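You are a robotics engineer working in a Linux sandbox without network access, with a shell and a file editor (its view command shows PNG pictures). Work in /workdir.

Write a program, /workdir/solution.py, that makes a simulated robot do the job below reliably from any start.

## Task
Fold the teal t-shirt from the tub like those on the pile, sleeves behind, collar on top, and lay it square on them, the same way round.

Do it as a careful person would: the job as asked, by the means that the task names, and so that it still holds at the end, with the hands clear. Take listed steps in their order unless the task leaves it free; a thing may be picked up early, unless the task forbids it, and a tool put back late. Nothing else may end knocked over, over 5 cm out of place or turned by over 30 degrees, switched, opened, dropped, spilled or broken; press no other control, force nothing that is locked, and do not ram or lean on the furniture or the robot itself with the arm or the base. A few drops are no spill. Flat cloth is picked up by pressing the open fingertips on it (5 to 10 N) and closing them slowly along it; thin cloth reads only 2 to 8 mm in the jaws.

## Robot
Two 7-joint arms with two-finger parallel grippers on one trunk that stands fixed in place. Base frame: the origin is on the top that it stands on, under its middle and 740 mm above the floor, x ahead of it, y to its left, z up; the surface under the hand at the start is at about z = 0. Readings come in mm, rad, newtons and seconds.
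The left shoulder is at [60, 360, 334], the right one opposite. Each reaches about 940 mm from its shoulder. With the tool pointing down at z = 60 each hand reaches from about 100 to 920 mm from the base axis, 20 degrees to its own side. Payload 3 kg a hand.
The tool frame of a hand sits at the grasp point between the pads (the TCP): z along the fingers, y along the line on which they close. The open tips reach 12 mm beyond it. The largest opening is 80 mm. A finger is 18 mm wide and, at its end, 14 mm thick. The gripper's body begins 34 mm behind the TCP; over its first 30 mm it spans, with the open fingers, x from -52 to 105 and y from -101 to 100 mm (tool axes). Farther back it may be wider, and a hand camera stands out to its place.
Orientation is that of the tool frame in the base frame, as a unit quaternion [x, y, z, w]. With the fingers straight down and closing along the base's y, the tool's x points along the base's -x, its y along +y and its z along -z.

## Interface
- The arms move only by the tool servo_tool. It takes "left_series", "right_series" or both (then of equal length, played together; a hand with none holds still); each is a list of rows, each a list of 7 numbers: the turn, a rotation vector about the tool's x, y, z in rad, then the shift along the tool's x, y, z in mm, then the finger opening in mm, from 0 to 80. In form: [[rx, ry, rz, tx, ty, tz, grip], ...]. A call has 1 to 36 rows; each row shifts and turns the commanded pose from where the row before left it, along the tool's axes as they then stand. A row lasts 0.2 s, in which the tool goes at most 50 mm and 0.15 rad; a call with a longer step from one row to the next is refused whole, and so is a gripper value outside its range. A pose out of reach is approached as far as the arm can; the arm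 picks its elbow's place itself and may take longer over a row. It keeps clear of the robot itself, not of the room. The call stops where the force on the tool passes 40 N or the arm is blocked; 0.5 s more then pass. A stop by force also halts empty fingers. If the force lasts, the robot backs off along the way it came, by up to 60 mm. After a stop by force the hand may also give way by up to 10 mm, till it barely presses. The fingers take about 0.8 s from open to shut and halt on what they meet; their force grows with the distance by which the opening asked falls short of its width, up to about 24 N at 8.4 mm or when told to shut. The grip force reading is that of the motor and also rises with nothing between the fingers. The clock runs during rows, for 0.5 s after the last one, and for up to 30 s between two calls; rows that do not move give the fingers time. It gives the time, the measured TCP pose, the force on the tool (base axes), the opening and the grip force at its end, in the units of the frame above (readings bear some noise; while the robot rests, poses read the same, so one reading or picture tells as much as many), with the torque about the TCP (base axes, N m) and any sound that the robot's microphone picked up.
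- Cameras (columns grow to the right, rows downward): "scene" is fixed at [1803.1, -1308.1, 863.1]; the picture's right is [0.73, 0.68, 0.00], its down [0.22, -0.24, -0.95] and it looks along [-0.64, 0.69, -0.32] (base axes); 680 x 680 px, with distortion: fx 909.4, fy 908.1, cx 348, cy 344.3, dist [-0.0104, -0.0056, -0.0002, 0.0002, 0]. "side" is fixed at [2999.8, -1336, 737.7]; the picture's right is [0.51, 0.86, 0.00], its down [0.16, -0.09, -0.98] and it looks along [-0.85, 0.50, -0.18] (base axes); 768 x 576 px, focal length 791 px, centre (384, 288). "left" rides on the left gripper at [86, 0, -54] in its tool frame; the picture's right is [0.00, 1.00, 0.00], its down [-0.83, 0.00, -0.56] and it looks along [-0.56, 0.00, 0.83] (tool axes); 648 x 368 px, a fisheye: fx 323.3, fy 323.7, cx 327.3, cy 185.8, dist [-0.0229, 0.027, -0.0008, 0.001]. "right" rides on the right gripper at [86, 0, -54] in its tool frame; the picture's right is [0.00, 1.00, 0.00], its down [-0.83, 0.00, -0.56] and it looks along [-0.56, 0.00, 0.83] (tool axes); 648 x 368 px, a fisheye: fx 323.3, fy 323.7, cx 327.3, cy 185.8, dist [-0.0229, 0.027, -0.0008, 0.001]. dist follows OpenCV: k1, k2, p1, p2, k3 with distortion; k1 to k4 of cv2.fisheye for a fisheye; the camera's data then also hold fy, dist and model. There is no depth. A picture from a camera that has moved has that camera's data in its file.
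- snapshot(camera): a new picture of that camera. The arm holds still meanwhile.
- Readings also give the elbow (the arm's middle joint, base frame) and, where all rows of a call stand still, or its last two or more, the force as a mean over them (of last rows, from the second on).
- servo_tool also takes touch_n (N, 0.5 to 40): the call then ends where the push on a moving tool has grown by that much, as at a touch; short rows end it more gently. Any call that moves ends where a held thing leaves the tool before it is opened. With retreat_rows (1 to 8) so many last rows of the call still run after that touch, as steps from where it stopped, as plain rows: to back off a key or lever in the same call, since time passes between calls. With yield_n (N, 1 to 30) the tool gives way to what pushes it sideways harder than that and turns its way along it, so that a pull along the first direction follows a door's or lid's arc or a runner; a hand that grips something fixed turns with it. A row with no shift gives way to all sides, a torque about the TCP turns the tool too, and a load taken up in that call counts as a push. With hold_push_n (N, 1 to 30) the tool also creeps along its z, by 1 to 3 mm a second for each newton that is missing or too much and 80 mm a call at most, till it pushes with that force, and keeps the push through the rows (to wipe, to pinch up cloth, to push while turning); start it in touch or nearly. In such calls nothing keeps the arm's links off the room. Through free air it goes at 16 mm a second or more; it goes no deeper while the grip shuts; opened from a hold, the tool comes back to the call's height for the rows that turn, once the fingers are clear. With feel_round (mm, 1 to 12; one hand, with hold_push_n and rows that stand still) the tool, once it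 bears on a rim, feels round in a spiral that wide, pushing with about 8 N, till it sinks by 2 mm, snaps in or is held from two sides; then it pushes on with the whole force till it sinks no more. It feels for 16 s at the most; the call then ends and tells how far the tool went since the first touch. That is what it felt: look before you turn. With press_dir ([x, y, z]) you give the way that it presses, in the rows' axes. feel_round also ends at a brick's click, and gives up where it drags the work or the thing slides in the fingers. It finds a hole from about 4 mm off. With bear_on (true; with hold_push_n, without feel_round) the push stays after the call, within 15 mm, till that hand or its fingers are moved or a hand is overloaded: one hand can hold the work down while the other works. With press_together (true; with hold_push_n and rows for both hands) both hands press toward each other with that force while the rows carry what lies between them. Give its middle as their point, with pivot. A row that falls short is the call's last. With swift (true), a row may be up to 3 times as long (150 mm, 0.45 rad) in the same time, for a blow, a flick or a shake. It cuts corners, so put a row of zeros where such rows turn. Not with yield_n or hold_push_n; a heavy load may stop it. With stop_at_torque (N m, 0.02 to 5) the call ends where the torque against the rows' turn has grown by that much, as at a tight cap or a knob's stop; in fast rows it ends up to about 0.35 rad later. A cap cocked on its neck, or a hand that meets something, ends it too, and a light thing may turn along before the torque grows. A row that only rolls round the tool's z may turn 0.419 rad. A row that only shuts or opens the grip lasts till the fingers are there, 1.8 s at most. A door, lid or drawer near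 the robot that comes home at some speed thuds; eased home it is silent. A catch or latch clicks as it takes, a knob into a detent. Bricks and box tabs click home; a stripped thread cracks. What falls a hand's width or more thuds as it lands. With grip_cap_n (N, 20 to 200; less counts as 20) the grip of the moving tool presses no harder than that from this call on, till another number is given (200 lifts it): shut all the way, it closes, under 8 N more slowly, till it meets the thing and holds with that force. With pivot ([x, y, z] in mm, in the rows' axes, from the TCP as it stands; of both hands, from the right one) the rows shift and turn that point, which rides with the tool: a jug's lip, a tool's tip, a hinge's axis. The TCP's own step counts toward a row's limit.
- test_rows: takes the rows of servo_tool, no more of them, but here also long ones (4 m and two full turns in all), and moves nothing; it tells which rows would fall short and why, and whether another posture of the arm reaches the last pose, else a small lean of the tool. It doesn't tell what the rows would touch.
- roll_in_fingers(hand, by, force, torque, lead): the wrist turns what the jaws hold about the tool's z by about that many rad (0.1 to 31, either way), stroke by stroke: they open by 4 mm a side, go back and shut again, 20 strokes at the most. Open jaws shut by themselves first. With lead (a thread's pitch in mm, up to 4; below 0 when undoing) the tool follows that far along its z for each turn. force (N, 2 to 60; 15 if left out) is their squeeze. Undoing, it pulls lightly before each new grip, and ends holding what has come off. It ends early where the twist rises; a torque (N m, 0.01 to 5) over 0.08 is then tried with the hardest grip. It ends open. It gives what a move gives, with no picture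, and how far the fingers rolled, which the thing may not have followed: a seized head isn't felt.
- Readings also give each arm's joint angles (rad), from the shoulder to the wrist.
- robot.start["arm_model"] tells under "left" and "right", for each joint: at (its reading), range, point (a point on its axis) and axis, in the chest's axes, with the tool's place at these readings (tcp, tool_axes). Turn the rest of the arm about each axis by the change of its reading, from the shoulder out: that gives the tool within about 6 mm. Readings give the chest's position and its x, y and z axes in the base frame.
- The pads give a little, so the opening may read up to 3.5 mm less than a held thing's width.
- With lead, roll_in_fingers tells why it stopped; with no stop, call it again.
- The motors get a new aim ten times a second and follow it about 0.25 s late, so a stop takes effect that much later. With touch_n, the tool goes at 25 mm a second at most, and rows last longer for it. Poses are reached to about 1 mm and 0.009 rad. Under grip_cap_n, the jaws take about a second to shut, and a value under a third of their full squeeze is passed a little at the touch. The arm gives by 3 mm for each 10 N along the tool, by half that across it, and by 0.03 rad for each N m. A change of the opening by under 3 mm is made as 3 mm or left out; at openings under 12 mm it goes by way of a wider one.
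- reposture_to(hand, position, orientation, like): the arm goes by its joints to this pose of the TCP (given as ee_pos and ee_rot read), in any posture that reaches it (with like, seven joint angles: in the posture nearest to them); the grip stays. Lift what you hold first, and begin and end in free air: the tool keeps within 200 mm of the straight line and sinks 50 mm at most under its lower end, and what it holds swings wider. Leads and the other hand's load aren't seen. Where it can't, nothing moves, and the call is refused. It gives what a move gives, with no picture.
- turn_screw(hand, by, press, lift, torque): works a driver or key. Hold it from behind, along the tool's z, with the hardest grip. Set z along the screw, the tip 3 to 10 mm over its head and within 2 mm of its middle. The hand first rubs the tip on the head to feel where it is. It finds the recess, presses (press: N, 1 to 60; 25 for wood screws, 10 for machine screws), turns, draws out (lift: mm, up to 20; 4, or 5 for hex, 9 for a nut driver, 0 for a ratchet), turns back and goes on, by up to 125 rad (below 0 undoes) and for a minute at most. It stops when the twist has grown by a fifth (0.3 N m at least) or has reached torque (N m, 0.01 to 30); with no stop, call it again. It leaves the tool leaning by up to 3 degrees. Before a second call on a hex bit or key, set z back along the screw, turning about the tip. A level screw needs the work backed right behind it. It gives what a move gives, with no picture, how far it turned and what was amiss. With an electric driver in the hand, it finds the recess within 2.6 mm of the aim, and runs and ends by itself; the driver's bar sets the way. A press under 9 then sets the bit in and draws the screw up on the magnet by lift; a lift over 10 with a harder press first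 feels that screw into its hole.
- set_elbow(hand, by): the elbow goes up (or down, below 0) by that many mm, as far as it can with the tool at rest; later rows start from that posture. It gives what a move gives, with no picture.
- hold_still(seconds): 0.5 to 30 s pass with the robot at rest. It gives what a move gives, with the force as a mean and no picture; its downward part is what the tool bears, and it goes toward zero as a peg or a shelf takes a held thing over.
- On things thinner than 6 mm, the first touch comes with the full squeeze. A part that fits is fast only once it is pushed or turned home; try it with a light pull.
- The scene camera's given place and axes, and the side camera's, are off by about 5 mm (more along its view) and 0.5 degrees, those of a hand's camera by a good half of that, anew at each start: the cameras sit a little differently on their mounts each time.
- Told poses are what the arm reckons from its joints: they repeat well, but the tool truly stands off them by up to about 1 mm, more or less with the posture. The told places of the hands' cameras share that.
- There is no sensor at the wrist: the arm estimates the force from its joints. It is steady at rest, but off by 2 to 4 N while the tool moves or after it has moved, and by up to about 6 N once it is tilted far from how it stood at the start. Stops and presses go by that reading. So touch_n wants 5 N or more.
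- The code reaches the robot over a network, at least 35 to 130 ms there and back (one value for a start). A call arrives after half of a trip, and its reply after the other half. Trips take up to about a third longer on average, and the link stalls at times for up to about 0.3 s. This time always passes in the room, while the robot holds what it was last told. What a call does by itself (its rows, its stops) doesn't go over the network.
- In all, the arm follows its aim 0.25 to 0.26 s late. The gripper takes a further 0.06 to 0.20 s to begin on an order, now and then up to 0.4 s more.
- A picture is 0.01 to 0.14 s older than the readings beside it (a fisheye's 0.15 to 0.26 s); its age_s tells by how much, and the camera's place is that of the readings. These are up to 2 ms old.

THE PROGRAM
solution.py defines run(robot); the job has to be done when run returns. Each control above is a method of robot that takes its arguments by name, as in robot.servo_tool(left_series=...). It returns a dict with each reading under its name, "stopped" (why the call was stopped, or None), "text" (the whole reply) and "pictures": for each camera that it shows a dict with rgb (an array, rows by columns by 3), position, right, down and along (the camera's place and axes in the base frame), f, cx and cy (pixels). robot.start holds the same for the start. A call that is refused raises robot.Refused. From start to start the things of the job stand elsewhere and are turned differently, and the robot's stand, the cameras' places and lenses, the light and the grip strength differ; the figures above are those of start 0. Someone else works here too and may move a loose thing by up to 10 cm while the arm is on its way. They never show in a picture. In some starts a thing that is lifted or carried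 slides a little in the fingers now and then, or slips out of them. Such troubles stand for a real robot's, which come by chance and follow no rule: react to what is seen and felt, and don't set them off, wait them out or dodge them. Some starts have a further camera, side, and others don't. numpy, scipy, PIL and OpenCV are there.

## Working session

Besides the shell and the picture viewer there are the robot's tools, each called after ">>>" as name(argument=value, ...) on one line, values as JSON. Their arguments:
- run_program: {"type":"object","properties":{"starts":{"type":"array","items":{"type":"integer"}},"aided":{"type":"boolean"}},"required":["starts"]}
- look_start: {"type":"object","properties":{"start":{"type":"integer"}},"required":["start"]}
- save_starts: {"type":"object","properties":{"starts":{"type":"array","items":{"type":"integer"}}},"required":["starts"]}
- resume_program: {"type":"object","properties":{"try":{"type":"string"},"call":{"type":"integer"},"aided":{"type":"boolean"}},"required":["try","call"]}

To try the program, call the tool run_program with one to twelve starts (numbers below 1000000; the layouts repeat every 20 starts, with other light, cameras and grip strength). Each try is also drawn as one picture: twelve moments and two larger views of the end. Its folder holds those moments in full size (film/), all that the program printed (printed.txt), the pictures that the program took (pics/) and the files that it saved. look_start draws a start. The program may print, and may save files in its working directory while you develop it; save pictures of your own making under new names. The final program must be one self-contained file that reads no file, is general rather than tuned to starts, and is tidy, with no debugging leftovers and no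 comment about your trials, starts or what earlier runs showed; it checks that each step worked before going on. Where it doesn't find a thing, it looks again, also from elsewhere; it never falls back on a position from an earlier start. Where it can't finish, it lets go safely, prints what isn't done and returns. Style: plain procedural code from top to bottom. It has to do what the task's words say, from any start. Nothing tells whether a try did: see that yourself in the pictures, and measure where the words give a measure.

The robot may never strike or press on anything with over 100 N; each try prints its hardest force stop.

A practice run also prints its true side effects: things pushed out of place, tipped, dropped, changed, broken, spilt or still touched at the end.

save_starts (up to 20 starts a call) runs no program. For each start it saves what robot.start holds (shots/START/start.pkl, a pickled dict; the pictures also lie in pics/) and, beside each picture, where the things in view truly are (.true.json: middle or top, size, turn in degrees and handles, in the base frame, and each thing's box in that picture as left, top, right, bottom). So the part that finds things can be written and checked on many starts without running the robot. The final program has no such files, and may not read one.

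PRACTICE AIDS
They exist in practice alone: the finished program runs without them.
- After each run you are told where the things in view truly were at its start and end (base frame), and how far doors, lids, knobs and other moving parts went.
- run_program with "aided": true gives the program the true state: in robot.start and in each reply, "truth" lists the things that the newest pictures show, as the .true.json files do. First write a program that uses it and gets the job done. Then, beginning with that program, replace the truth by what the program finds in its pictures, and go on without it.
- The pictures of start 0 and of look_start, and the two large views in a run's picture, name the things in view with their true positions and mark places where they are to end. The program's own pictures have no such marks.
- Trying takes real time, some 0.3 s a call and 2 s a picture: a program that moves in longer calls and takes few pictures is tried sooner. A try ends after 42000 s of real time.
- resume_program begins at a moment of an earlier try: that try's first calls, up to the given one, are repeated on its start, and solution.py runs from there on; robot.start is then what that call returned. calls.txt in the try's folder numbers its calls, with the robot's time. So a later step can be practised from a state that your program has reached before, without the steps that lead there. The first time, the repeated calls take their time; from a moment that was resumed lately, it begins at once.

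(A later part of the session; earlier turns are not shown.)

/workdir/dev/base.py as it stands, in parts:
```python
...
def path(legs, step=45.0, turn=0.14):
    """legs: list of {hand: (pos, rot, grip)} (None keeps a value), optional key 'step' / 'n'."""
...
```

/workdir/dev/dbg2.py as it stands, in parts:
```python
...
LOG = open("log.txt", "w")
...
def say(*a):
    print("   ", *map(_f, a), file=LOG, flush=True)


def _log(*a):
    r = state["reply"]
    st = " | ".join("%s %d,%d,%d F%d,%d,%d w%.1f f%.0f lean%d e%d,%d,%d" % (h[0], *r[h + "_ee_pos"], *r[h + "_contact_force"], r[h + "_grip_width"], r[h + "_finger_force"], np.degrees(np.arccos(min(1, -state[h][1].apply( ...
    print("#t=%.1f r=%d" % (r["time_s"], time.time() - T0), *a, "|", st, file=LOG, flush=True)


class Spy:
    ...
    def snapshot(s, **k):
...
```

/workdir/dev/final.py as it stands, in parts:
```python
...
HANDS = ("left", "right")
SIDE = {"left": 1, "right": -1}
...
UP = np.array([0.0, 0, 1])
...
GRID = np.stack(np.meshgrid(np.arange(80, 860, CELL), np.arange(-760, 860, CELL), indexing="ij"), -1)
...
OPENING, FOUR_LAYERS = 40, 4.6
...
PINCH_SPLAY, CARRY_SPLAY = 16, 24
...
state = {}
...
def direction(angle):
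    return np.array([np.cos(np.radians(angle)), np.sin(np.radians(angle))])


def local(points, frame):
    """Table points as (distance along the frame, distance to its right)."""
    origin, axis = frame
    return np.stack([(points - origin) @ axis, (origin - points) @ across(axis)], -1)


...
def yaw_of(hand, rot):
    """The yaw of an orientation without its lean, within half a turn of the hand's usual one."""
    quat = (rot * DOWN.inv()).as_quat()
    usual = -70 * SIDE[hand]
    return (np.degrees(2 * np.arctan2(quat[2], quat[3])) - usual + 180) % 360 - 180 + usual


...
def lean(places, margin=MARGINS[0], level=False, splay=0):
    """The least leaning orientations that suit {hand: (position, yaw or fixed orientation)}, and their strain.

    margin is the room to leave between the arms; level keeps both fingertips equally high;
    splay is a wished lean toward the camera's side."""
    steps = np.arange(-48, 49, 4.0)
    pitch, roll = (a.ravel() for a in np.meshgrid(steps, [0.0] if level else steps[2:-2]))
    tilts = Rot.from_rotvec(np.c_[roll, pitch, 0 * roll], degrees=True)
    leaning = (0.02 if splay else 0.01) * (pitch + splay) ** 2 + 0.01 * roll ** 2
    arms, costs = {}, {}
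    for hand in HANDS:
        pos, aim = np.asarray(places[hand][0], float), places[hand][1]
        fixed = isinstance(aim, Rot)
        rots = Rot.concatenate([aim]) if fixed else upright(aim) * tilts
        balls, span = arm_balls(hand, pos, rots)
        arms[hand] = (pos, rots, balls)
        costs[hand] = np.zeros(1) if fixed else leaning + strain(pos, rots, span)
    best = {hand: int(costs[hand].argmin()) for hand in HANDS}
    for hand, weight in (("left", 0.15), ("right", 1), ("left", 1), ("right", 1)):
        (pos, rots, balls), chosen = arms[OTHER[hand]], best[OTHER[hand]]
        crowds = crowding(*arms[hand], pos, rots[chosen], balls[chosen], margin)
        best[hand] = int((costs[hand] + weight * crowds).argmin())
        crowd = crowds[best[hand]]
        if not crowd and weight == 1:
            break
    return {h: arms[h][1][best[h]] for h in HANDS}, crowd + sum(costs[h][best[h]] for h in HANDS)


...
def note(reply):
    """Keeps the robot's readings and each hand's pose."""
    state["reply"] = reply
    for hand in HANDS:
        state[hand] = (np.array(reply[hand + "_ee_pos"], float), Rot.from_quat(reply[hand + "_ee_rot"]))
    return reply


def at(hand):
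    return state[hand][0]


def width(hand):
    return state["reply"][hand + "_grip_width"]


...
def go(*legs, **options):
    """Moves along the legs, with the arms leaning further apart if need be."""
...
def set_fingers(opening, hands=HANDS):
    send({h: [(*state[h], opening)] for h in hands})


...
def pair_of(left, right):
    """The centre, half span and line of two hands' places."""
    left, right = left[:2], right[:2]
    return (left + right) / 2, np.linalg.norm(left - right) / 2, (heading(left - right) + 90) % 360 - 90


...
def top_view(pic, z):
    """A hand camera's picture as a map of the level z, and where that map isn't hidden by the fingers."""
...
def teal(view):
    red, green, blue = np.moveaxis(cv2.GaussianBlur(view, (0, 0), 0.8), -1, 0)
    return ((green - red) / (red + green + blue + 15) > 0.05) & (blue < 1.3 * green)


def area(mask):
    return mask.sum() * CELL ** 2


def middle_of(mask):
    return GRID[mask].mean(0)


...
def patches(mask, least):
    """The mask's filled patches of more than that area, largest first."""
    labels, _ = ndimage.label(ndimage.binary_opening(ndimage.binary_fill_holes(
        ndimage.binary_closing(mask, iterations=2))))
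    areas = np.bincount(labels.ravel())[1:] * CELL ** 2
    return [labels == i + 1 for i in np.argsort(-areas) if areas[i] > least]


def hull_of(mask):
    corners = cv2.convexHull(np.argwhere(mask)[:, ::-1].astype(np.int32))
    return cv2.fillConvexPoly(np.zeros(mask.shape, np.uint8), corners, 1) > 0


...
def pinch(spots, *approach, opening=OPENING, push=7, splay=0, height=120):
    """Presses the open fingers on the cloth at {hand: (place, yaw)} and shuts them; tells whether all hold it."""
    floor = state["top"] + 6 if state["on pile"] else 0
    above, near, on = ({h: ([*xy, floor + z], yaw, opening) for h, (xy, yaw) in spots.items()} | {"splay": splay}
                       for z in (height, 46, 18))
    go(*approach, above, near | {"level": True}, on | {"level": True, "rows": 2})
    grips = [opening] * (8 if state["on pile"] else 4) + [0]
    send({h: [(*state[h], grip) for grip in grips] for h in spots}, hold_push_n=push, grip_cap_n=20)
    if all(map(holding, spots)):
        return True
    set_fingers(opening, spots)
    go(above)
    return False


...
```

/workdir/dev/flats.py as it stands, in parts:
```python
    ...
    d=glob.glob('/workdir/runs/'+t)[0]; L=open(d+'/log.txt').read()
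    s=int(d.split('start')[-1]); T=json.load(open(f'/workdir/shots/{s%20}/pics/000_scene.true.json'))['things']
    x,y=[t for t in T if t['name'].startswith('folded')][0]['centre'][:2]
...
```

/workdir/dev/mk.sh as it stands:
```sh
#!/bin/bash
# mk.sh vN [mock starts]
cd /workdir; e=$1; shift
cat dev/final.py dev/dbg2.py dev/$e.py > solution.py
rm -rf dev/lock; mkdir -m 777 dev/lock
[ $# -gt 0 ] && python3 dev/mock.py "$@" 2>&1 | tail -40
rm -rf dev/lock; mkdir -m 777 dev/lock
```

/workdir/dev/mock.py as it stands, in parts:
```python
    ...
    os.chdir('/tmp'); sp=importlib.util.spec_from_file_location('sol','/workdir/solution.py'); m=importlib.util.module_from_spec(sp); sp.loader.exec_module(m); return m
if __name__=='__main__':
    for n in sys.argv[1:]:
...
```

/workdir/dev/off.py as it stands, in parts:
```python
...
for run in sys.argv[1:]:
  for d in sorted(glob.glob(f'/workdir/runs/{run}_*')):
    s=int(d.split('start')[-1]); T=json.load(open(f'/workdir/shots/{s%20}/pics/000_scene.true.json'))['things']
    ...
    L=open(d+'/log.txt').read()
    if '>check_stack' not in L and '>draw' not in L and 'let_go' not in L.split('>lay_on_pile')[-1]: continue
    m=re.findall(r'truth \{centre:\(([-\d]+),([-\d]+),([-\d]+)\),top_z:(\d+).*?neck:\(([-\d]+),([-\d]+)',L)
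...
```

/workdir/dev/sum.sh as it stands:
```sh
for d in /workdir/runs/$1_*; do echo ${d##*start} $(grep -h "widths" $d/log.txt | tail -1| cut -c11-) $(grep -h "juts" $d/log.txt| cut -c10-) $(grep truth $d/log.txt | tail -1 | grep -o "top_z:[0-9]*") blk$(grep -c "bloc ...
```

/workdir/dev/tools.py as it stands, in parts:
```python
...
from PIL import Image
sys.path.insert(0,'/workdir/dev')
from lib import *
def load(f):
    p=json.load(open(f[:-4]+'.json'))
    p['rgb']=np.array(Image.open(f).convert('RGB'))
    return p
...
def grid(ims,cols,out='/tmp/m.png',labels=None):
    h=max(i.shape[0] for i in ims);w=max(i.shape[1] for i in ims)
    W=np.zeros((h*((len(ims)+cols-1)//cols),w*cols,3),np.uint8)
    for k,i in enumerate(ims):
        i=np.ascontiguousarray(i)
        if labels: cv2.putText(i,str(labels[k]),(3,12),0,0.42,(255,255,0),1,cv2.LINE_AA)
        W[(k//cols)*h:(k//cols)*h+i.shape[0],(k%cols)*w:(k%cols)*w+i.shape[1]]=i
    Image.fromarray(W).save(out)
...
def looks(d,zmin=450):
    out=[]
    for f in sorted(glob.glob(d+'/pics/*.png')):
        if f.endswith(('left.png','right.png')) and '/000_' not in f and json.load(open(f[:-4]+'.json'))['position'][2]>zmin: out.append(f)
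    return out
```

View /tmp/m.png

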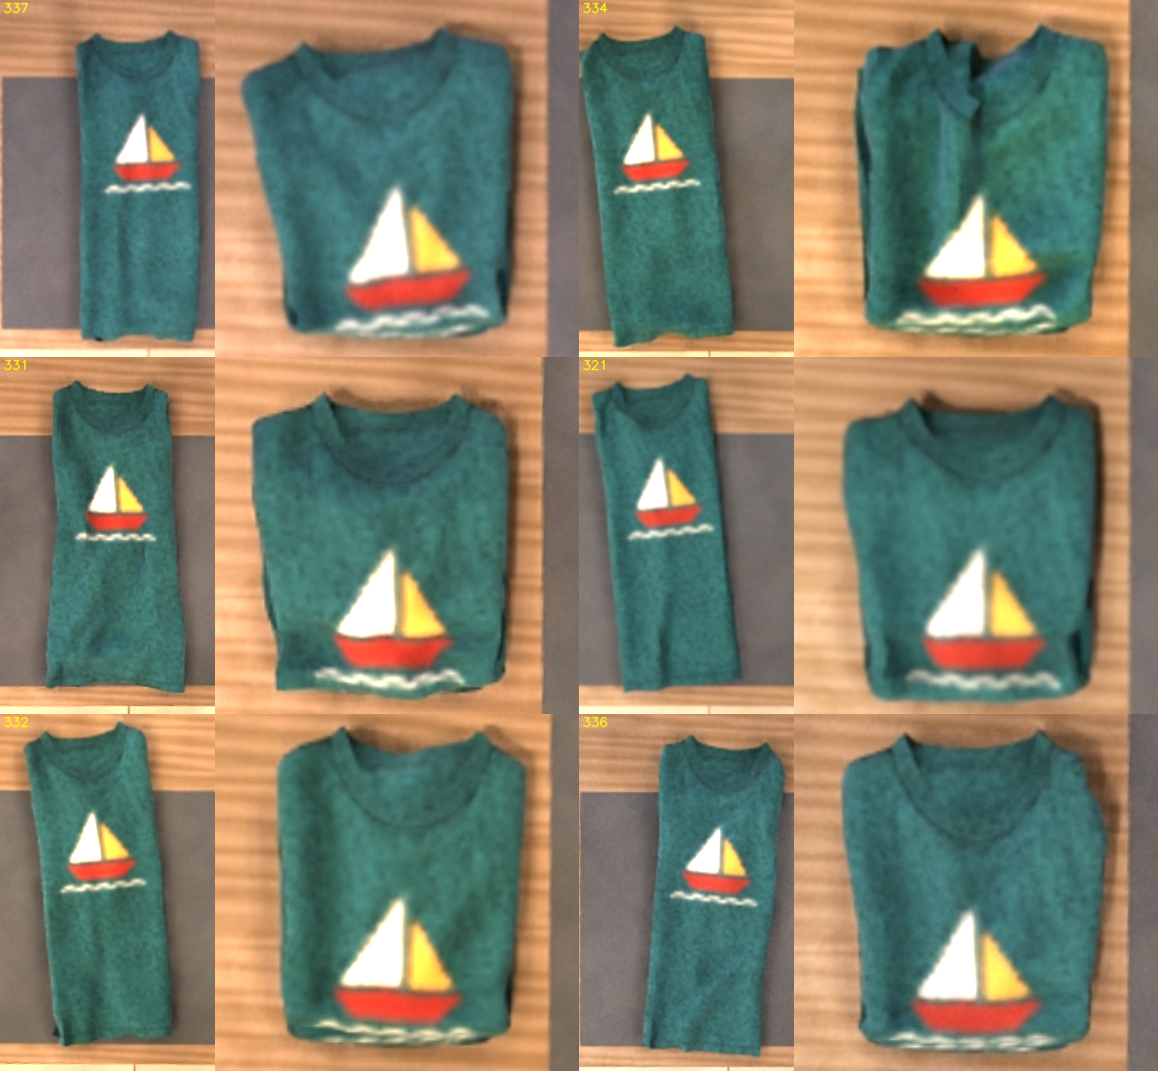

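```bash
cd /workdir && cat > dev/v25.py <<'E'


def setup():
    pass


def run(robot):
    spy = Spy(robot)
    a = np.array
    state.update({"robot": spy, "grip": dict.fromkeys(HANDS, 0), "on pile": False, "edge": 717, "centre": a([527., -60]), "top": 41.0,
                  "boxes": {"tub": (a([370., 190]), a([690., 430]), 72), "pile": (a([418., -510]), a([636., -329]), 41)}})
    note(robot.start)
    _log("resumed")
    for h in HANDS:
        say(h, "yaw", yaw_of(h, state[h][1]), "axis", state[h][1].apply(UP), "joints", str(state["reply"][h + "_joint angles"]))
    centre, half, line = pair_of(at("left"), at("right"))
    try:
        for hand in HANDS:
            if width(hand) < FOUR_LAYERS:
                set_fingers(44, [hand])
                spy.snapshot(camera=hand)
                place = centre + SIDE[hand] * (half + 5) * direction(line)
                yaw = yaw_of(hand, state[hand][1])
                for z, level in ((50, False), (46, True), (32, True), (25, True), (18, True)):
                    go({hand: ([*place, z], yaw, 44), "splay": PINCH_SPLAY, "level": level})
                    say(hand, "yaw", yaw_of(hand, state[hand][1]), "axis", state[hand][1].apply(UP))
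                    if z == 46:
                        spy.snapshot(camera=hand)
    except Exception:
        traceback.print_exc(file=LOG)
        LOG.flush()
    spy.snapshot(camera="scene")
E
dev/mk.sh v25
```

```text
(no output)
```

>>> resume_program(try="031_start326", call=87)

```text
start 326: the program ran to its end; ended at 175 s after 14 calls; force stops 0; side effects: child tee is still touched; picture: runs/032_start326/film.png
truly, at the start (base frame, mm): teal t-shirt middle [566.0, 47.0, 31.0], its own corners (two of the hem, then the upper outer ends) [[544.0, 73.0, 8.0], [547.0, 46.0, 1.0], [506.0, -38.0, 1.0], [650.0, 107.0, 2.0]], the middle of its top edge [598.0, 11.0, 2.0], 21% lying open; white washing tub middle [529.0, 312.0, 35.0], turned 90.0 degrees; folded teal t-shirt middle [527.0, -419.0, 31.0], turned 91.0 degrees; folded teal t-shirt middle [528.0, -423.0, 10.0], turned 89.0 degrees; cutlery caddy middle [530.0, 370.0, -145.0], turned 90.0 degrees
truly, at the end (base frame, mm): teal t-shirt middle [494.0, -109.0, 8.0], its own corners (two of the hem, then the upper outer ends) [[706.0, -132.0, 2.0], [700.0, -82.0, 2.0], [406.0, -143.0, 1.0], [383.0, -58.0, 12.0]], the middle of its top edge [311.0, -124.0, 2.0], 45% lying open; folded teal t-shirt middle [527.0, -419.0, 31.0], turned 91.0 degrees; folded teal t-shirt middle [528.0, -423.0, 10.0], turned 89.0 degrees; thumb nut middle [538.0, -165.0, -324.0], turned 90.0 degrees; rubber buffer middle [470.0, -132.0, -321.0], turned 90.0 degrees; rubber buffer middle [470.0, -190.0, -321.0], turned 90.0 degrees; thumb nut middle [538.0, -225.0, -324.0], turned 90.0 degrees; short spray arm middle [420.0, -18.0, -320.0], turned 180.0 degrees; arm bearing middle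 [538.0, 50.0, -328.0], turned 90.0 degrees; thumb nut middle [538.0, -285.0, -324.0], turned 90.0 degrees; green housing tray middle [420.0, -215.0, -327.0], turned 90.0 degrees; white washing tub middle [529.0, 312.0, 35.0], turned 90.0 degrees; arm nut middle [538.0, 110.0, -323.0], turned 90.0 degrees; blue filter tray middle [420.0, 70.0, -329.0], turned 90.0 degrees; white linen tray middle [435.0, -490.0, -170.0], turned 90.0 degrees
```

```bash
cd /workdir; cat runs/032_start326/log.txt | cut -c1-260; ls runs/032_start326/pics
```

```text
#t=168.7 r=2332 resumed | l 506,-62,18 F0,-1,6 w6.3 f22 lean16 e309,251,512 | r 512,-147,18 F0,1,9 w4.2 f18 lean16 e278,-297,568
    left yaw -85.8 axis [03, -0.28, -0.96] joints [0.293, 0.75, 0.403, 2.056, -0.253, 0.206, -0.684]
    right yaw 94.3 axis [-01, 0.28, -0.96] joints [0.192, 0.52, 0.251, 2.358, 0.681, 0.227, -1.901]
#t=170.8 r=2392 move 1 {}  | l 506,-62,18 F0,0,6 w6.3 f21 lean16 e309,251,512 | r 512,-147,20 F0,1,0 w43.9 f0 lean16 e277,-297,570
    snap right
#t=171.7 r=2420 move 1 {}  | l 507,-62,18 F0,1,7 w6.3 f21 lean16 e309,251,512 | r 511,-152,44 F0,1,-1 w44.1 f0 lean16 e257,-301,587
    right yaw 94.2 axis [-02, 0.28, -0.96]
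#t=172.5 r=2440 move 1 {}  | l 507,-62,18 F0,1,7 w6.3 f21 lean16 e309,251,512 | r 512,-151,46 F0,1,0 w44.1 f0 lean16 e257,-300,587
    right yaw 94.7 axis [-02, 0.28, -0.96]
    snap right
#t=173.4 r=2464 move 1 {}  | l 507,-62,18 F0,1,7 w6.3 f21 lean15 e309,251,512 | r 512,-152,31 F0,0,0 w44.1 f0 lean15 e267,-296,577
    right yaw 94.2 axis [-03, 0.26, -0.96]
#t=174.3 r=2485 move 1 {}  | l 507,-62,18 F0,0,7 w6.3 f22 lean16 e309,251,512 | r 512,-152,25 F-1,1,0 w44.1 f0 lean16 e273,-299,573
    right yaw 94.2 axis [-02, 0.28, -0.96]
#t=175.2 r=2511 move 1 {}  | l 507,-62,18 F0,0,7 w6.3 f22 lean16 e309,251,512 | r 513,-152,19 F-2,3,2 w44.1 f0 lean16 e277,-300,570
    right yaw 94.7 axis [-02, 0.28, -0.96]
    snap scene
113_right.json
113_right.png
118_right.json
118_right.png
125_scene.json
125_scene.png
```

```bash
cd /workdir && cp dev/final.py solution.py && cat > dev/judge.py <<'E'
"""judge.py RUN...: the program's own measures of each final stack"""
import sys,glob,json,os; sys.path.insert(0,'/workdir/dev')
import numpy as np, cv2
from PIL import Image
from scipy import ndimage
import final as F
from tools import load, looks, grid
def patch_of(p,z,xy):
    view,valid=F.top_view(p,z)
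    near=[q for q in F.patches(F.teal(view)&valid,15000) if np.linalg.norm(F.middle_of(q)-xy)<130]
    if not near: return None
    mark=ndimage.binary_erosion(F.hull_of(near[0]),iterations=6)&(view[...,0]>1.6*view[...,1])
    return near[0],mark,view
def stacks(runs):
  for run in runs:
    for d in sorted(glob.glob(f'/workdir/runs/{run}_*')):
        s=int(d.split('start')[-1].split('_')[0]); T=json.load(open(f'/workdir/shots/{s%20}/pics/000_scene.true.json'))['things']
        xy=np.array([t for t in T if t['name'].startswith('folded')][0]['centre'][:2])
        P=[load(f) for f in looks(d,400)]
        ks=[i for i,p in enumerate(P) if abs(p['position'][2]-520)<8 and abs(p['position'][1]-xy[1])<30]
        for a in ks:
            if a+1 in ks and abs(P[a-1]['position'][2]-560)<8:
                b,c=patch_of(P[a],34,xy),patch_of(P[a+1],52,xy)
                if b is None or c is None: continue
                centre,_,angle=cv2.minAreaRect(F.GRID[b[0]].astype(np.float32))
                sides=[F.direction(angle+t) for t in (0,90,180,270)]
                frame=(np.array(centre),max(sides,key=lambda w:w@(centre-F.middle_of(b[1]))))
                size=np.ptp(F.local(F.GRID[b[0]],frame),axis=0)+1
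                yield f'{run}_{s}',frame,size,b,c
def rough(patch,view,frame,size):
    u,v=np.moveaxis(F.local(F.GRID,frame),-1,0)
    L=np.log(view[...,1]+view[...,2]+10)
    core=ndimage.binary_erosion(patch,iterations=8)&(u>15)
    g=ndimage.gaussian_filter(L,(5,1.5),order=(0,1))
    return 100*np.percentile(abs(g[core]),98)
if __name__=='__main__':
    ims=[];lab=[]
    for name,frame,size,b,c in stacks(sys.argv[1:]):
        p=F.local(F.GRID[c[0]],frame)
        j=np.array([p[:,0].max(),-p[:,0].min(),p[:,1].max(),-p[:,1].min()])-np.repeat(size,2)/2
        ex=np.ptp(p,axis=0)-size
        print(name,'juts',j.round().astype(int),'ex',ex.round().astype(int),'fill %.2f'%(F.area(c[0])/np.prod(np.ptp(p,axis=0)+2)),'rough %.1f (pile %.1f)'%(rough(c[0],c[2],frame,size),rough(b[0],b[2],frame,size)))
        i,k=((frame[0]-F.GRID[0,0])/2).astype(int); im=c[2][i-70:i+62,k-60:k+60]; im=im*100/np.median(c[2][c[0]][:,1])
        ims.append(cv2.resize(np.clip(im,0,255).astype(np.uint8),None,fx=1.3,fy=1.3)); lab.append(name)
    grid(ims,8,'/tmp/m.png',lab)
E
python3 dev/judge.py 025 026 029 031
```

```text
025_165 juts [ 8 -1 -3  3] ex [6 0] fill 0.74 rough 3.8 (pile 2.6)
025_166 juts [ 6 -4 -2  2] ex [ 1 -1] fill 0.79 rough 11.7 (pile 2.5)
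025_167 juts [-6 10 11  2] ex [ 3 13] fill 0.72 rough 3.2 (pile 2.5)
025_171 juts [ 4  6 -5  4] ex [ 9 -1] fill 0.74 rough 3.4 (pile 2.5)
025_172 juts [ 0  6  9 -4] ex [5 5] fill 0.89 rough 2.9 (pile 2.2)
025_174 juts [13 -1 11 -2] ex [13  9] fill 0.72 rough 4.2 (pile 2.4)
025_176 juts [4 2 7 4] ex [ 5 11] fill 0.73 rough 4.8 (pile 2.5)
025_180 juts [ 3  1  3 -3] ex [4 0] fill 0.74 rough 2.6 (pile 2.6)
025_182 juts [ 4  2 -4  8] ex [5 3] fill 0.90 rough 9.3 (pile 2.4)
025_183 juts [18 -4 -4  4] ex [13 -1] fill 0.81 rough 5.3 (pile 2.3)
025_186 juts [ 3 -1  5 -4] ex [3 1] fill 0.76 rough 4.6 (pile 2.6)
026_181 juts [ 2  4  3 -4] ex [ 5 -1] fill 0.73 rough 2.1 (pile 2.6)
026_184 juts [ 3  3 16  6] ex [ 6 22] fill 0.71 rough 3.4 (pile 2.2)
026_185 juts [ 9  0 18  0] ex [ 9 18] fill 0.70 rough 5.2 (pile 2.6)
026_188 juts [-1  8 14 -1] ex [ 7 13] fill 0.72 rough 2.7 (pile 2.4)
026_206 juts [-4 12  9 -3] ex [7 7] fill 0.90 rough 4.5 (pile 2.7)
026_216 juts [ 6  4 11 10] ex [ 9 21] fill 0.73 rough 2.6 (pile 2.5)
026_236 juts [ 0 11  4 24] ex [11 28] fill 0.83 rough 3.3 (pile 2.3)
029_244 juts [ 8  0 11  2] ex [ 7 13] fill 0.86 rough 5.0 (pile 2.3)
029_245 juts [ 3 -1  2 -3] ex [2 0] fill 0.73 rough 6.5 (pile 2.6)
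029_246 juts [12  4  1 22] ex [15 23] fill 0.82 rough 2.9 (pile 2.5)
029_251 juts [11 -5  8  2] ex [ 6 11] fill 0.72 rough 2.7 (pile 2.4)
029_254 juts [ 8 -1  2 13] ex [ 7 15] fill 0.89 rough 3.0 (pile 2.8)
029_256 juts [ 8  1  5 -1] ex [10  5] fill 0.72 rough 3.9 (pile 2.4)
029_260 juts [ 6 -4  0 10] ex [1 9] fill 0.73 rough 5.1 (pile 2.6)
029_263 juts [11 -1 12 21] ex [11 33] fill 0.68 rough 4.6 (pile 2.5)
029_266 juts [2 0 9 3] ex [ 1 13] fill 0.71 rough 5.7 (pile 2.9)
029_283 juts [9 0 5 1] ex [10  6] fill 0.72 rough 3.4 (pile 2.4)
029_303 juts [ 7 -4 17  0] ex [ 3 17] fill 0.77 rough 4.4 (pile 2.4)
031_320 juts [ 8 -6  4  4] ex [1 7] fill 0.75 rough 2.8 (pile 2.5)
031_321 juts [ 8  2 -2  8] ex [9 5] fill 0.89 rough 2.4 (pile 2.5)
031_322 juts [16 -1 28  6] ex [15 34] fill 0.68 rough 4.1 (pile 2.3)
031_322 juts [12 -3  2  1] ex [9 3] fill 0.73 rough 4.3 (pile 2.6)
031_323 juts [5 0 6 6] ex [ 5 12] fill 0.71 rough 5.2 (pile 2.3)
031_324 juts [16 -4  7 -2] ex [11  5] fill 0.74 rough 3.1 (pile 2.5)
031_325 juts [13 -6  3 -1] ex [7 2] fill 0.73 rough 3.1 (pile 2.3)
031_331 juts [ 6  4 -3 12] ex [9 9] fill 0.74 rough 3.3 (pile 2.4)
031_332 juts [16 -4  5 -4] ex [11  1] fill 0.74 rough 5.0 (pile 2.4)
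031_334 juts [ 9 -3  8 -3] ex [7 5] fill 0.74 rough 8.9 (pile 2.9)
031_336 juts [17 -2  7  4] ex [15 11] fill 0.73 rough 3.6 (pile 2.5)
031_337 juts [12 -3 -1 21] ex [ 8 20] fill 0.68 rough 2.8 (pile 2.3)
```

View /tmp/m.png

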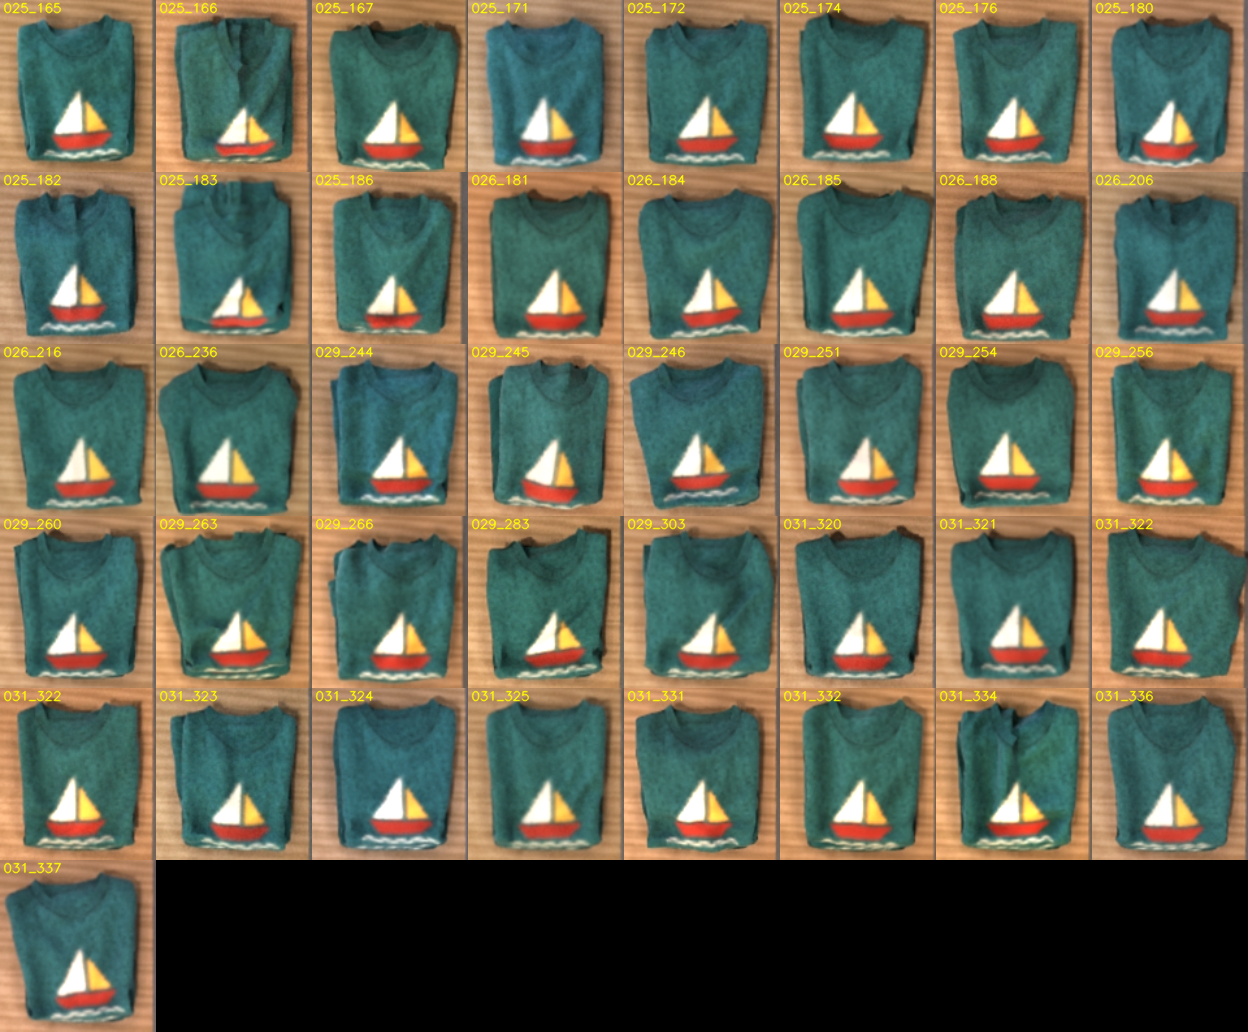

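```bash
cd /workdir && python3 - <<'E'
import sys,re; sys.path.insert(0,'/workdir/dev')
from judge import *
for name,frame,size,b,c in stacks(['025','026','029']):
    p=F.local(F.GRID[c[0]],frame)
    j=np.array([p[:,0].max(),-p[:,0].min(),p[:,1].max(),-p[:,1].min()])-np.repeat(size,2)/2
    run,s=name.split('_'); t=open(f'runs/{run}_start{s}/log.txt').read()
    i=t.rfind('>take_strip'); 
    if i<0: i=t.rfind('>lay_on_pile')
    seg=t[i:]; k=seg.find('>let_go'); seg=seg[:k]
    L=[l for l in seg.splitlines() if l.startswith('#')]
    ws=[re.findall(r' w([\d.]+) ',l) for l in L if 'hold_push' in l]
    last=re.findall(r' w([\d.]+) ',L[-1]); le=re.findall(r'lean(\d+)',[l for l in L if 'hold_push' in l][-1])
    pos=[list(map(int,m)) for m in re.findall(r'[lr] (-?\d+),(-?\d+),(-?\d+) F',[l for l in L if 'hold_push' in l][-1])]
    wd=re.findall(r'widths \((.*)\)',t)[-1] if 'widths' in t else ''
    print(name,'+y %3d -y %3d'%(j[2],j[3]),'rough %4.1f'%rough(c[0],c[2],frame,size),ws[-1],len(ws),last,le,'gap %d'%np.linalg.norm(np.subtract(*pos)),wd)
E
```

```text
025_165 +y  -3 -y   3 rough  3.8 ['4.7', '6.7'] 1 ['79.8', '79.8'] ['15', '15'] gap 84 (-83,88),(-83,80),(-80,82),(-83,83),(-85,85)
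025_166 +y  -2 -y   1 rough 11.7 ['79.8', '3.8'] 2 ['80.1', '80.1'] ['0', '0'] gap 979 (-80,86),(-77,77),(-77,78),(-79,80),(-82,82)
025_167 +y  11 -y   1 rough  3.2 ['6.7', '4.8'] 1 ['79.9', '79.9'] ['16', '16'] gap 81 (-96,91),(-86,87),(-80,84),(-82,82),(-84,81)
025_171 +y  -4 -y   3 rough  3.4 ['4.9', '6.3'] 1 ['80.1', '80.1'] ['16', '15'] gap 79 (-87,84),(-88,88),(-85,87),(-85,86),(-91,84)
025_172 +y   9 -y  -4 rough  2.9 ['5.4', '5.5'] 1 ['80.0', '80.0'] ['15', '16'] gap 83 (-83,84),(-86,85),(-84,85),(-82,81),(-83,82)
025_174 +y  10 -y  -1 rough  4.2 ['6.2', '6.2'] 1 ['80.1', '79.8'] ['16', '16'] gap 81 (-84,83),(-86,85),(-83,86),(-85,84),(-85,84)
025_176 +y   7 -y   3 rough  4.8 ['5.7', '5.5'] 1 ['79.9', '79.7'] ['15', '16'] gap 84 (-83,80),(-82,83),(-80,83),(-81,82),(-86,81)
025_180 +y   3 -y  -2 rough  2.6 ['4.8', '5.5'] 1 ['80.1', '79.6'] ['16', '15'] gap 81 (-81,80),(-80,78),(-77,78),(-80,80),(-82,82)
025_182 +y  -4 -y   7 rough  9.3 ['6.1', '6.5'] 1 ['80.0', '80.0'] ['16', '16'] gap 81 (-84,84),(-84,83),(-82,83),(-82,83),(-85,81)
025_183 +y  -4 -y   3 rough  5.3 ['80.0', '6.6'] 3 ['80.0', '79.8'] ['0', '0'] gap 1036 (-83,84),(-83,82),(-83,82),(-81,82),(-85,84)
025_186 +y   4 -y  -3 rough  4.6 ['80.1', '5.0'] 2 ['80.1', '80.1'] ['0', '0'] gap 979 (-91,88),(-86,86),(-80,86),(-84,82),(-85,82)
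026_181 +y   3 -y  -4 rough  2.1 ['6.9', '5.9'] 1 ['6.0', '5.9'] ['16', '15'] gap 87 (-85,92),(-83,78),(-79,80),(-79,80),(-81,83)
026_184 +y  16 -y   5 rough  3.4 ['5.3', '7.8'] 1 ['5.1', '7.1'] ['16', '15'] gap 87 (-87,85),(-87,87),(-84,87),(-84,85),(-90,83)
026_185 +y  18 -y   0 rough  5.2 ['5.2', '4.6'] 1 ['5.1', '4.5'] ['16', '15'] gap 84 (-89,82),(-85,88),(-83,84),(-83,82),(-84,81)
026_188 +y  13 -y   0 rough  2.7 ['6.2', '5.0'] 1 ['6.0', '5.3'] ['16', '16'] gap 84 (-85,84),(-86,85),(-82,85),(-82,83),(-87,82)
026_206 +y   9 -y  -2 rough  4.5 ['6.2', '6.2'] 1 ['5.9', '6.2'] ['15', '15'] gap 88 (-89,88),(-86,86),(-84,86),(-84,84),(-84,84)
026_216 +y  11 -y   9 rough  2.6 ['6.6', '6.8'] 1 ['6.5', '6.5'] ['15', '16'] gap 88 (-85,85),(-87,87),(-86,88),(-90,90),(-91,89)
026_236 +y   3 -y  24 rough  3.3 ['6.1', '5.6'] 1 ['6.0', '5.0'] ['15', '15'] gap 86 (-85,85),(-86,87),(-87,86),(-84,85),(-90,90)
029_244 +y  11 -y   1 rough  5.0 ['6.4', '6.7'] 1 ['6.4', '6.4'] ['15', '20'] gap 84 (-86,82),(-83,84),(-82,85),(-82,83),(-87,81)
029_245 +y   2 -y  -2 rough  6.5 ['6.7', '6.7'] 2 ['6.0', '6.0'] ['16', '20'] gap 91 (-84,83),(-85,87),(-83,84),(-83,84),(-88,85)
029_246 +y   1 -y  21 rough  2.9 ['5.5', '4.8'] 1 ['5.5', '4.7'] ['16', '20'] gap 82 (-88,88),(-85,86),(-84,84),(-84,85),(-90,87)
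029_251 +y   8 -y   2 rough  2.7 ['6.2', '5.4'] 2 ['6.2', '5.6'] ['15', '16'] gap 94 (-85,86),(-84,83),(-81,80),(-79,80),(-80,79)
029_254 +y   2 -y  12 rough  3.0 ['6.1', '6.1'] 1 ['6.1', '6.1'] ['16', '19'] gap 83 (-87,84),(-86,86),(-84,86),(-84,84),(-87,81)
029_256 +y   5 -y   0 rough  3.9 ['7.4', '6.1'] 1 ['7.4', '6.1'] ['16', '20'] gap 85 (-85,82),(-83,83),(-82,81),(-82,82),(-84,81)
029_260 +y   0 -y   9 rough  5.1 ['6.4', '6.2'] 2 ['6.2', '6.2'] ['15', '15'] gap 93 (-83,88),(-81,78),(-81,80),(-81,84),(-84,83)
029_263 +y  12 -y  21 rough  4.6 ['5.5', '5.6'] 2 ['5.2', '5.3'] ['16', '15'] gap 93 (-79,80),(-81,80),(-79,80),(-81,80),(-82,82)
029_266 +y   9 -y   3 rough  5.7 ['6.1', '5.9'] 1 ['5.9', '6.1'] ['16', '19'] gap 82 (-88,91),(-85,86),(-83,84),(-83,84),(-87,84)
029_283 +y   4 -y   0 rough  3.4 ['6.5', '5.3'] 2 ['6.2', '5.3'] ['16', '15'] gap 94 (-84,86),(-83,81),(-80,83),(-83,82),(-84,84)
029_303 +y  17 -y   0 rough  4.4 ['6.3', '5.6'] 1 ['5.9', '5.6'] ['16', '19'] gap 85 (-98,91),(-96,97),(-93,98),(-91,88),(-87,84)
```

```bash
cd /workdir && cat dev/mock.py | head -120
```

```text
"""Kinematic stand-in for the robot: catches crashes, over-long rows and reach trouble before a slow run. Hand pictures are drawn from a flat map."""
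import pickle,json,sys,os,numpy as np,importlib.util,cv2
from scipy.spatial.transform import Rotation as Rot
sys.path.insert(0,'/workdir/dev'); import lib
class Refused(Exception): pass
SH={'left':np.array([60,360,334.]),'right':np.array([60,-360,334.])}
def chain(h,p,r):
    z=r.apply([0,0,1]); top=p-207*z; t=SH[h]-top; side=t-(t@z)*z; w=top+88*side/np.linalg.norm(side)
    d=w-SH[h]; L=min(np.linalg.norm(d),718); d/=np.linalg.norm(d); a=(326.6**2-392.8**2+L*L)/(2*L); up=np.array([0,0,1.])-d[2]*d; up/=np.linalg.norm(up)
    e=SH[h]+a*d+np.sqrt(max(326.6**2-a*a,0))*up
    P=[SH[h]-[0,0,k] for k in (300,200,100)]+list(np.linspace(SH[h],e,5))+list(np.linspace(e,w,7)[1:])+[top-40*z,top+20*z,top+80*z]
    return np.array(P),np.array([85]*3+[85,70,70,70,80]+[75,65,70,75,80,80]+[50,50,50.])
class Mock:
    Refused=Refused
    def __init__(s,n):
        s.start=pickle.load(open(f'/workdir/shots/{n}/start.pkl','rb'))
        s.start['truth']=json.load(open(f'/workdir/shots/{n}/pics/000_scene.true.json'))['things']
        s.st={k:v for k,v in s.start.items() if k!='pictures'}; s.polys=lambda s:[]; s.gap=1e9; s.warn=set()
    def servo_tool(s,left_series=None,right_series=None,swift=False,**kw):
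        k=3 if swift else 1
        if left_series and right_series: assert len(left_series)==len(right_series)
        tr={}
        s.st['stopped']=None
        if kw.get('touch_n'):
            s.st['stopped']='stopped in row: touch'
            if left_series: left_series,right_series=left_series[:7],right_series[:7]
            else: right_series=right_series[:22]
        for h,rows in (('left',left_series),('right',right_series)):
            p=np.array(s.st[h+'_ee_pos'],float); r=Rot.from_quat(s.st[h+'_ee_rot']); tr[h]=[(p,r)]
            if not rows: continue
            assert 1<=len(rows)<=36
            json.dumps(rows); tr[h]=[]
            for w in rows:
                assert np.linalg.norm(w[3:6])<=50*k and np.linalg.norm(w[:3])<=0.15*k and 0<=w[6]<=80,w
                p=p+r.apply(w[3:6]); r=r*Rot.from_rotvec(w[:3]); tr[h].append((p,r))
                z=r.apply([0,0,1]); t=SH[h]-(p-207*z); al=t@z; d=np.hypot(al,np.linalg.norm(t-al*z)-88)
                if not 222<d<712: s.warn.add('t=%.0f %s wrist %d'%(s.st['time_s'],h,round(d,-1)))
                x=r.apply([-1,0,0]); az=np.degrees(np.arctan2(*(p-SH[h])[1::-1])); sg=1 if h=='left' else -1
                q=(np.degrees(np.arctan2(x[1],x[0]))-az+45*sg+180)%360-180
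                if abs(q)>155: s.warn.add('t=%.0f %s q7'%(s.st['time_s'],h))
            if h=='left' and rows[-1][6]==44 and s.st['left_grip_width']<6 and not right_series: s.moved=p[:2]
            s.st[h+'_ee_pos']=p.round(1).tolist(); s.st[h+'_ee_rot']=r.as_quat().tolist(); s.st[h+'_grip_width']=max(rows[-1][6],5.5)
        B=np.array([[x,y,z] for x,y in ((-52,-100),(-52,100),(-52,0),(45,100),(45,-100),(105,0)) for z in (-34,-64)]+[[0,0,0]]+[[x,y,z] for x,y in ((50,0),(-50,0),(0,50),(0,-50)) for z in (-130,-200,-280)],float)
        for i in range(max(map(len,tr.values()))):
            a,b=(tr[h][min(i,len(tr[h])-1)] for h in SH)
            g=np.linalg.norm((a[0]+a[1].apply(B))[:,None]-(b[0]+b[1].apply(B)),axis=-1).min()
            if g<0 and min(a[0][2],b[0][2])>-1: s.warn.add('t=%.0f hands %d'%(s.st['time_s'],round(g,-1)))
            (pa,ra),(pb,rb)=chain('left',*a),chain('right',*b)
            g=(np.linalg.norm(pa[:,None]-pb,axis=-1)-ra[:,None]-rb)
            g[-3:,-3:]=99; g=g.min()
            if g<-6: s.warn.add('t=%.0f ARMS %d'%(s.st['time_s'],round(g,-1)))
        s.st['time_s']+=0.5+0.2*len(left_series or right_series)
        return dict(s.st,pictures={})
    def test_rows(s,**kw): return dict(s.st,**{'every row is in reach':''})
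    def snapshot(s,camera):
        pic=dict(s.start['pictures'][camera])
        if camera in SH:
            p=np.array(s.st[camera+'_ee_pos']); r=Rot.from_quat(s.st[camera+'_ee_rot'])
            pic.update(position=p+r.apply([86,0,-54]),right=r.apply([0,1,0]),down=r.apply([-.826,0,-.564]),along=r.apply([-.564,0,.826]))
            im=np.full((368,648,3),(190,140,90),np.uint8)
            for poly,z,col in s.polys(s):
                poly=np.array(poly,float); poly=np.concatenate([np.linspace(a,b,12) for a,b in zip(poly,np.roll(poly,-1,0))])
                cv2.fillPoly(im,[lib.project(pic,np.c_[poly,np.full(len(poly),z)]).round().astype(np.int32)],col)
            pic['rgb']=im
        return dict(time_s=s.st['time_s'],truth=s.st['truth'],pictures={camera:pic})
def load():
    os.chdir('/tmp'); sp=importlib.util.spec_from_file_location('sol','/workdir/solution.py'); m=importlib.util.module_from_spec(sp); sp.loader.exec_module(m); return m
if __name__=='__main__':
    for n in sys.argv[1:]:
        m=load(); r=Mock(int(n)); r.mod=m; Z={'st':'heap'}
        T=r.start['truth']; px,py=[t for t in T if t['name'].startswith('folded')][0]['centre'][:2]; tx,ty=[t for t in T if 'tub' in t['name']][0]['centre'][:2]
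        sh=[t for t in T if t['name']=='teal t-shirt'][0]; N,F=np.array(sh['own_corners'])[2:,:2]
        rect=lambda x,y,w,h:[(x-w,y-h),(x+w,y-h),(x+w,y+h),(x-w,y+h)]
        def after(name,f):
            inner=getattr(m,name)
            def g(*a,**k):
                out=inner(*a,**k); f(out); return out
            setattr(m,name,g)
        after('choose_lay',lambda o:Z.update(end=o)); after('shake_out',lambda o:Z.update(st='laid')); after('fling',lambda o:Z.update(st='flat'))
        after('fold_under',lambda o:Z.update(st='half' if Z['st']=='flat' else 'strip')); after('lay_on_pile',lambda o:Z.update(st='done'))
        def polys(s):
            st=Z['st']; TE=(40,110,100)
            out=[(rect(px-6,py+359,177,227),0,(110,108,108)),(rect(tx,ty,150,115),30,(235,225,210)),(rect(px,py,108,90),34,TE),(rect(px+85,py,10,40),42,(200,40,30))]
            a=getattr(s,'moved',F)-N; a=a/np.linalg.norm(a); nn=np.array([-a[1],a[0]])
            if st=='done': return out
            if st=='heap': return out+[([N+a*u+nn*v for u,v in [(-18,-4),(-10,25),(-5,70),(70,110),(150,165),(220,82),(216,9),(180,-50),(110,-115),(60,-70),(20,-50),(-10,-25)]],4,TE)]
            end,way,_=Z['end']; e=np.array([-way[1],way[0]])
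            if st=='laid': return out+[([end-way*u-e*v for u,v in [(-20,215),(130,195),(255,195),(280,-95),(130,-150),(-20,-215)]],4,TE)]
            full=m.HALF_OUTLINE[::-1]; cut=[(0,81),(398,81),(419,46),(406,0)]
            L,R={'flat':(full,full),'half':(cut,full),'strip':(cut,cut)}[st]
            return out+[([end-way*(u-33)+e*v for u,v in L+[(u,-v) for u,v in R[::-1]]],4,TE),([end-way*(u-20)+e*v for u,v in rect(250,0,40,40)],4,(200,40,30))]
        r.polys=polys
        import time; t0=time.process_time(); m.run(r); L=open('/tmp/log.txt').read().split('\n')
        print(n,'t=%.0f cpu=%.0f'%(r.st['time_s'],time.process_time()-t0),[l.split()[1] for l in L if '<choose' in l or '<lay_on' in l],[l.split()[3] for l in L if 'swift' in l],' '.join(sorted(r.warn)))
```

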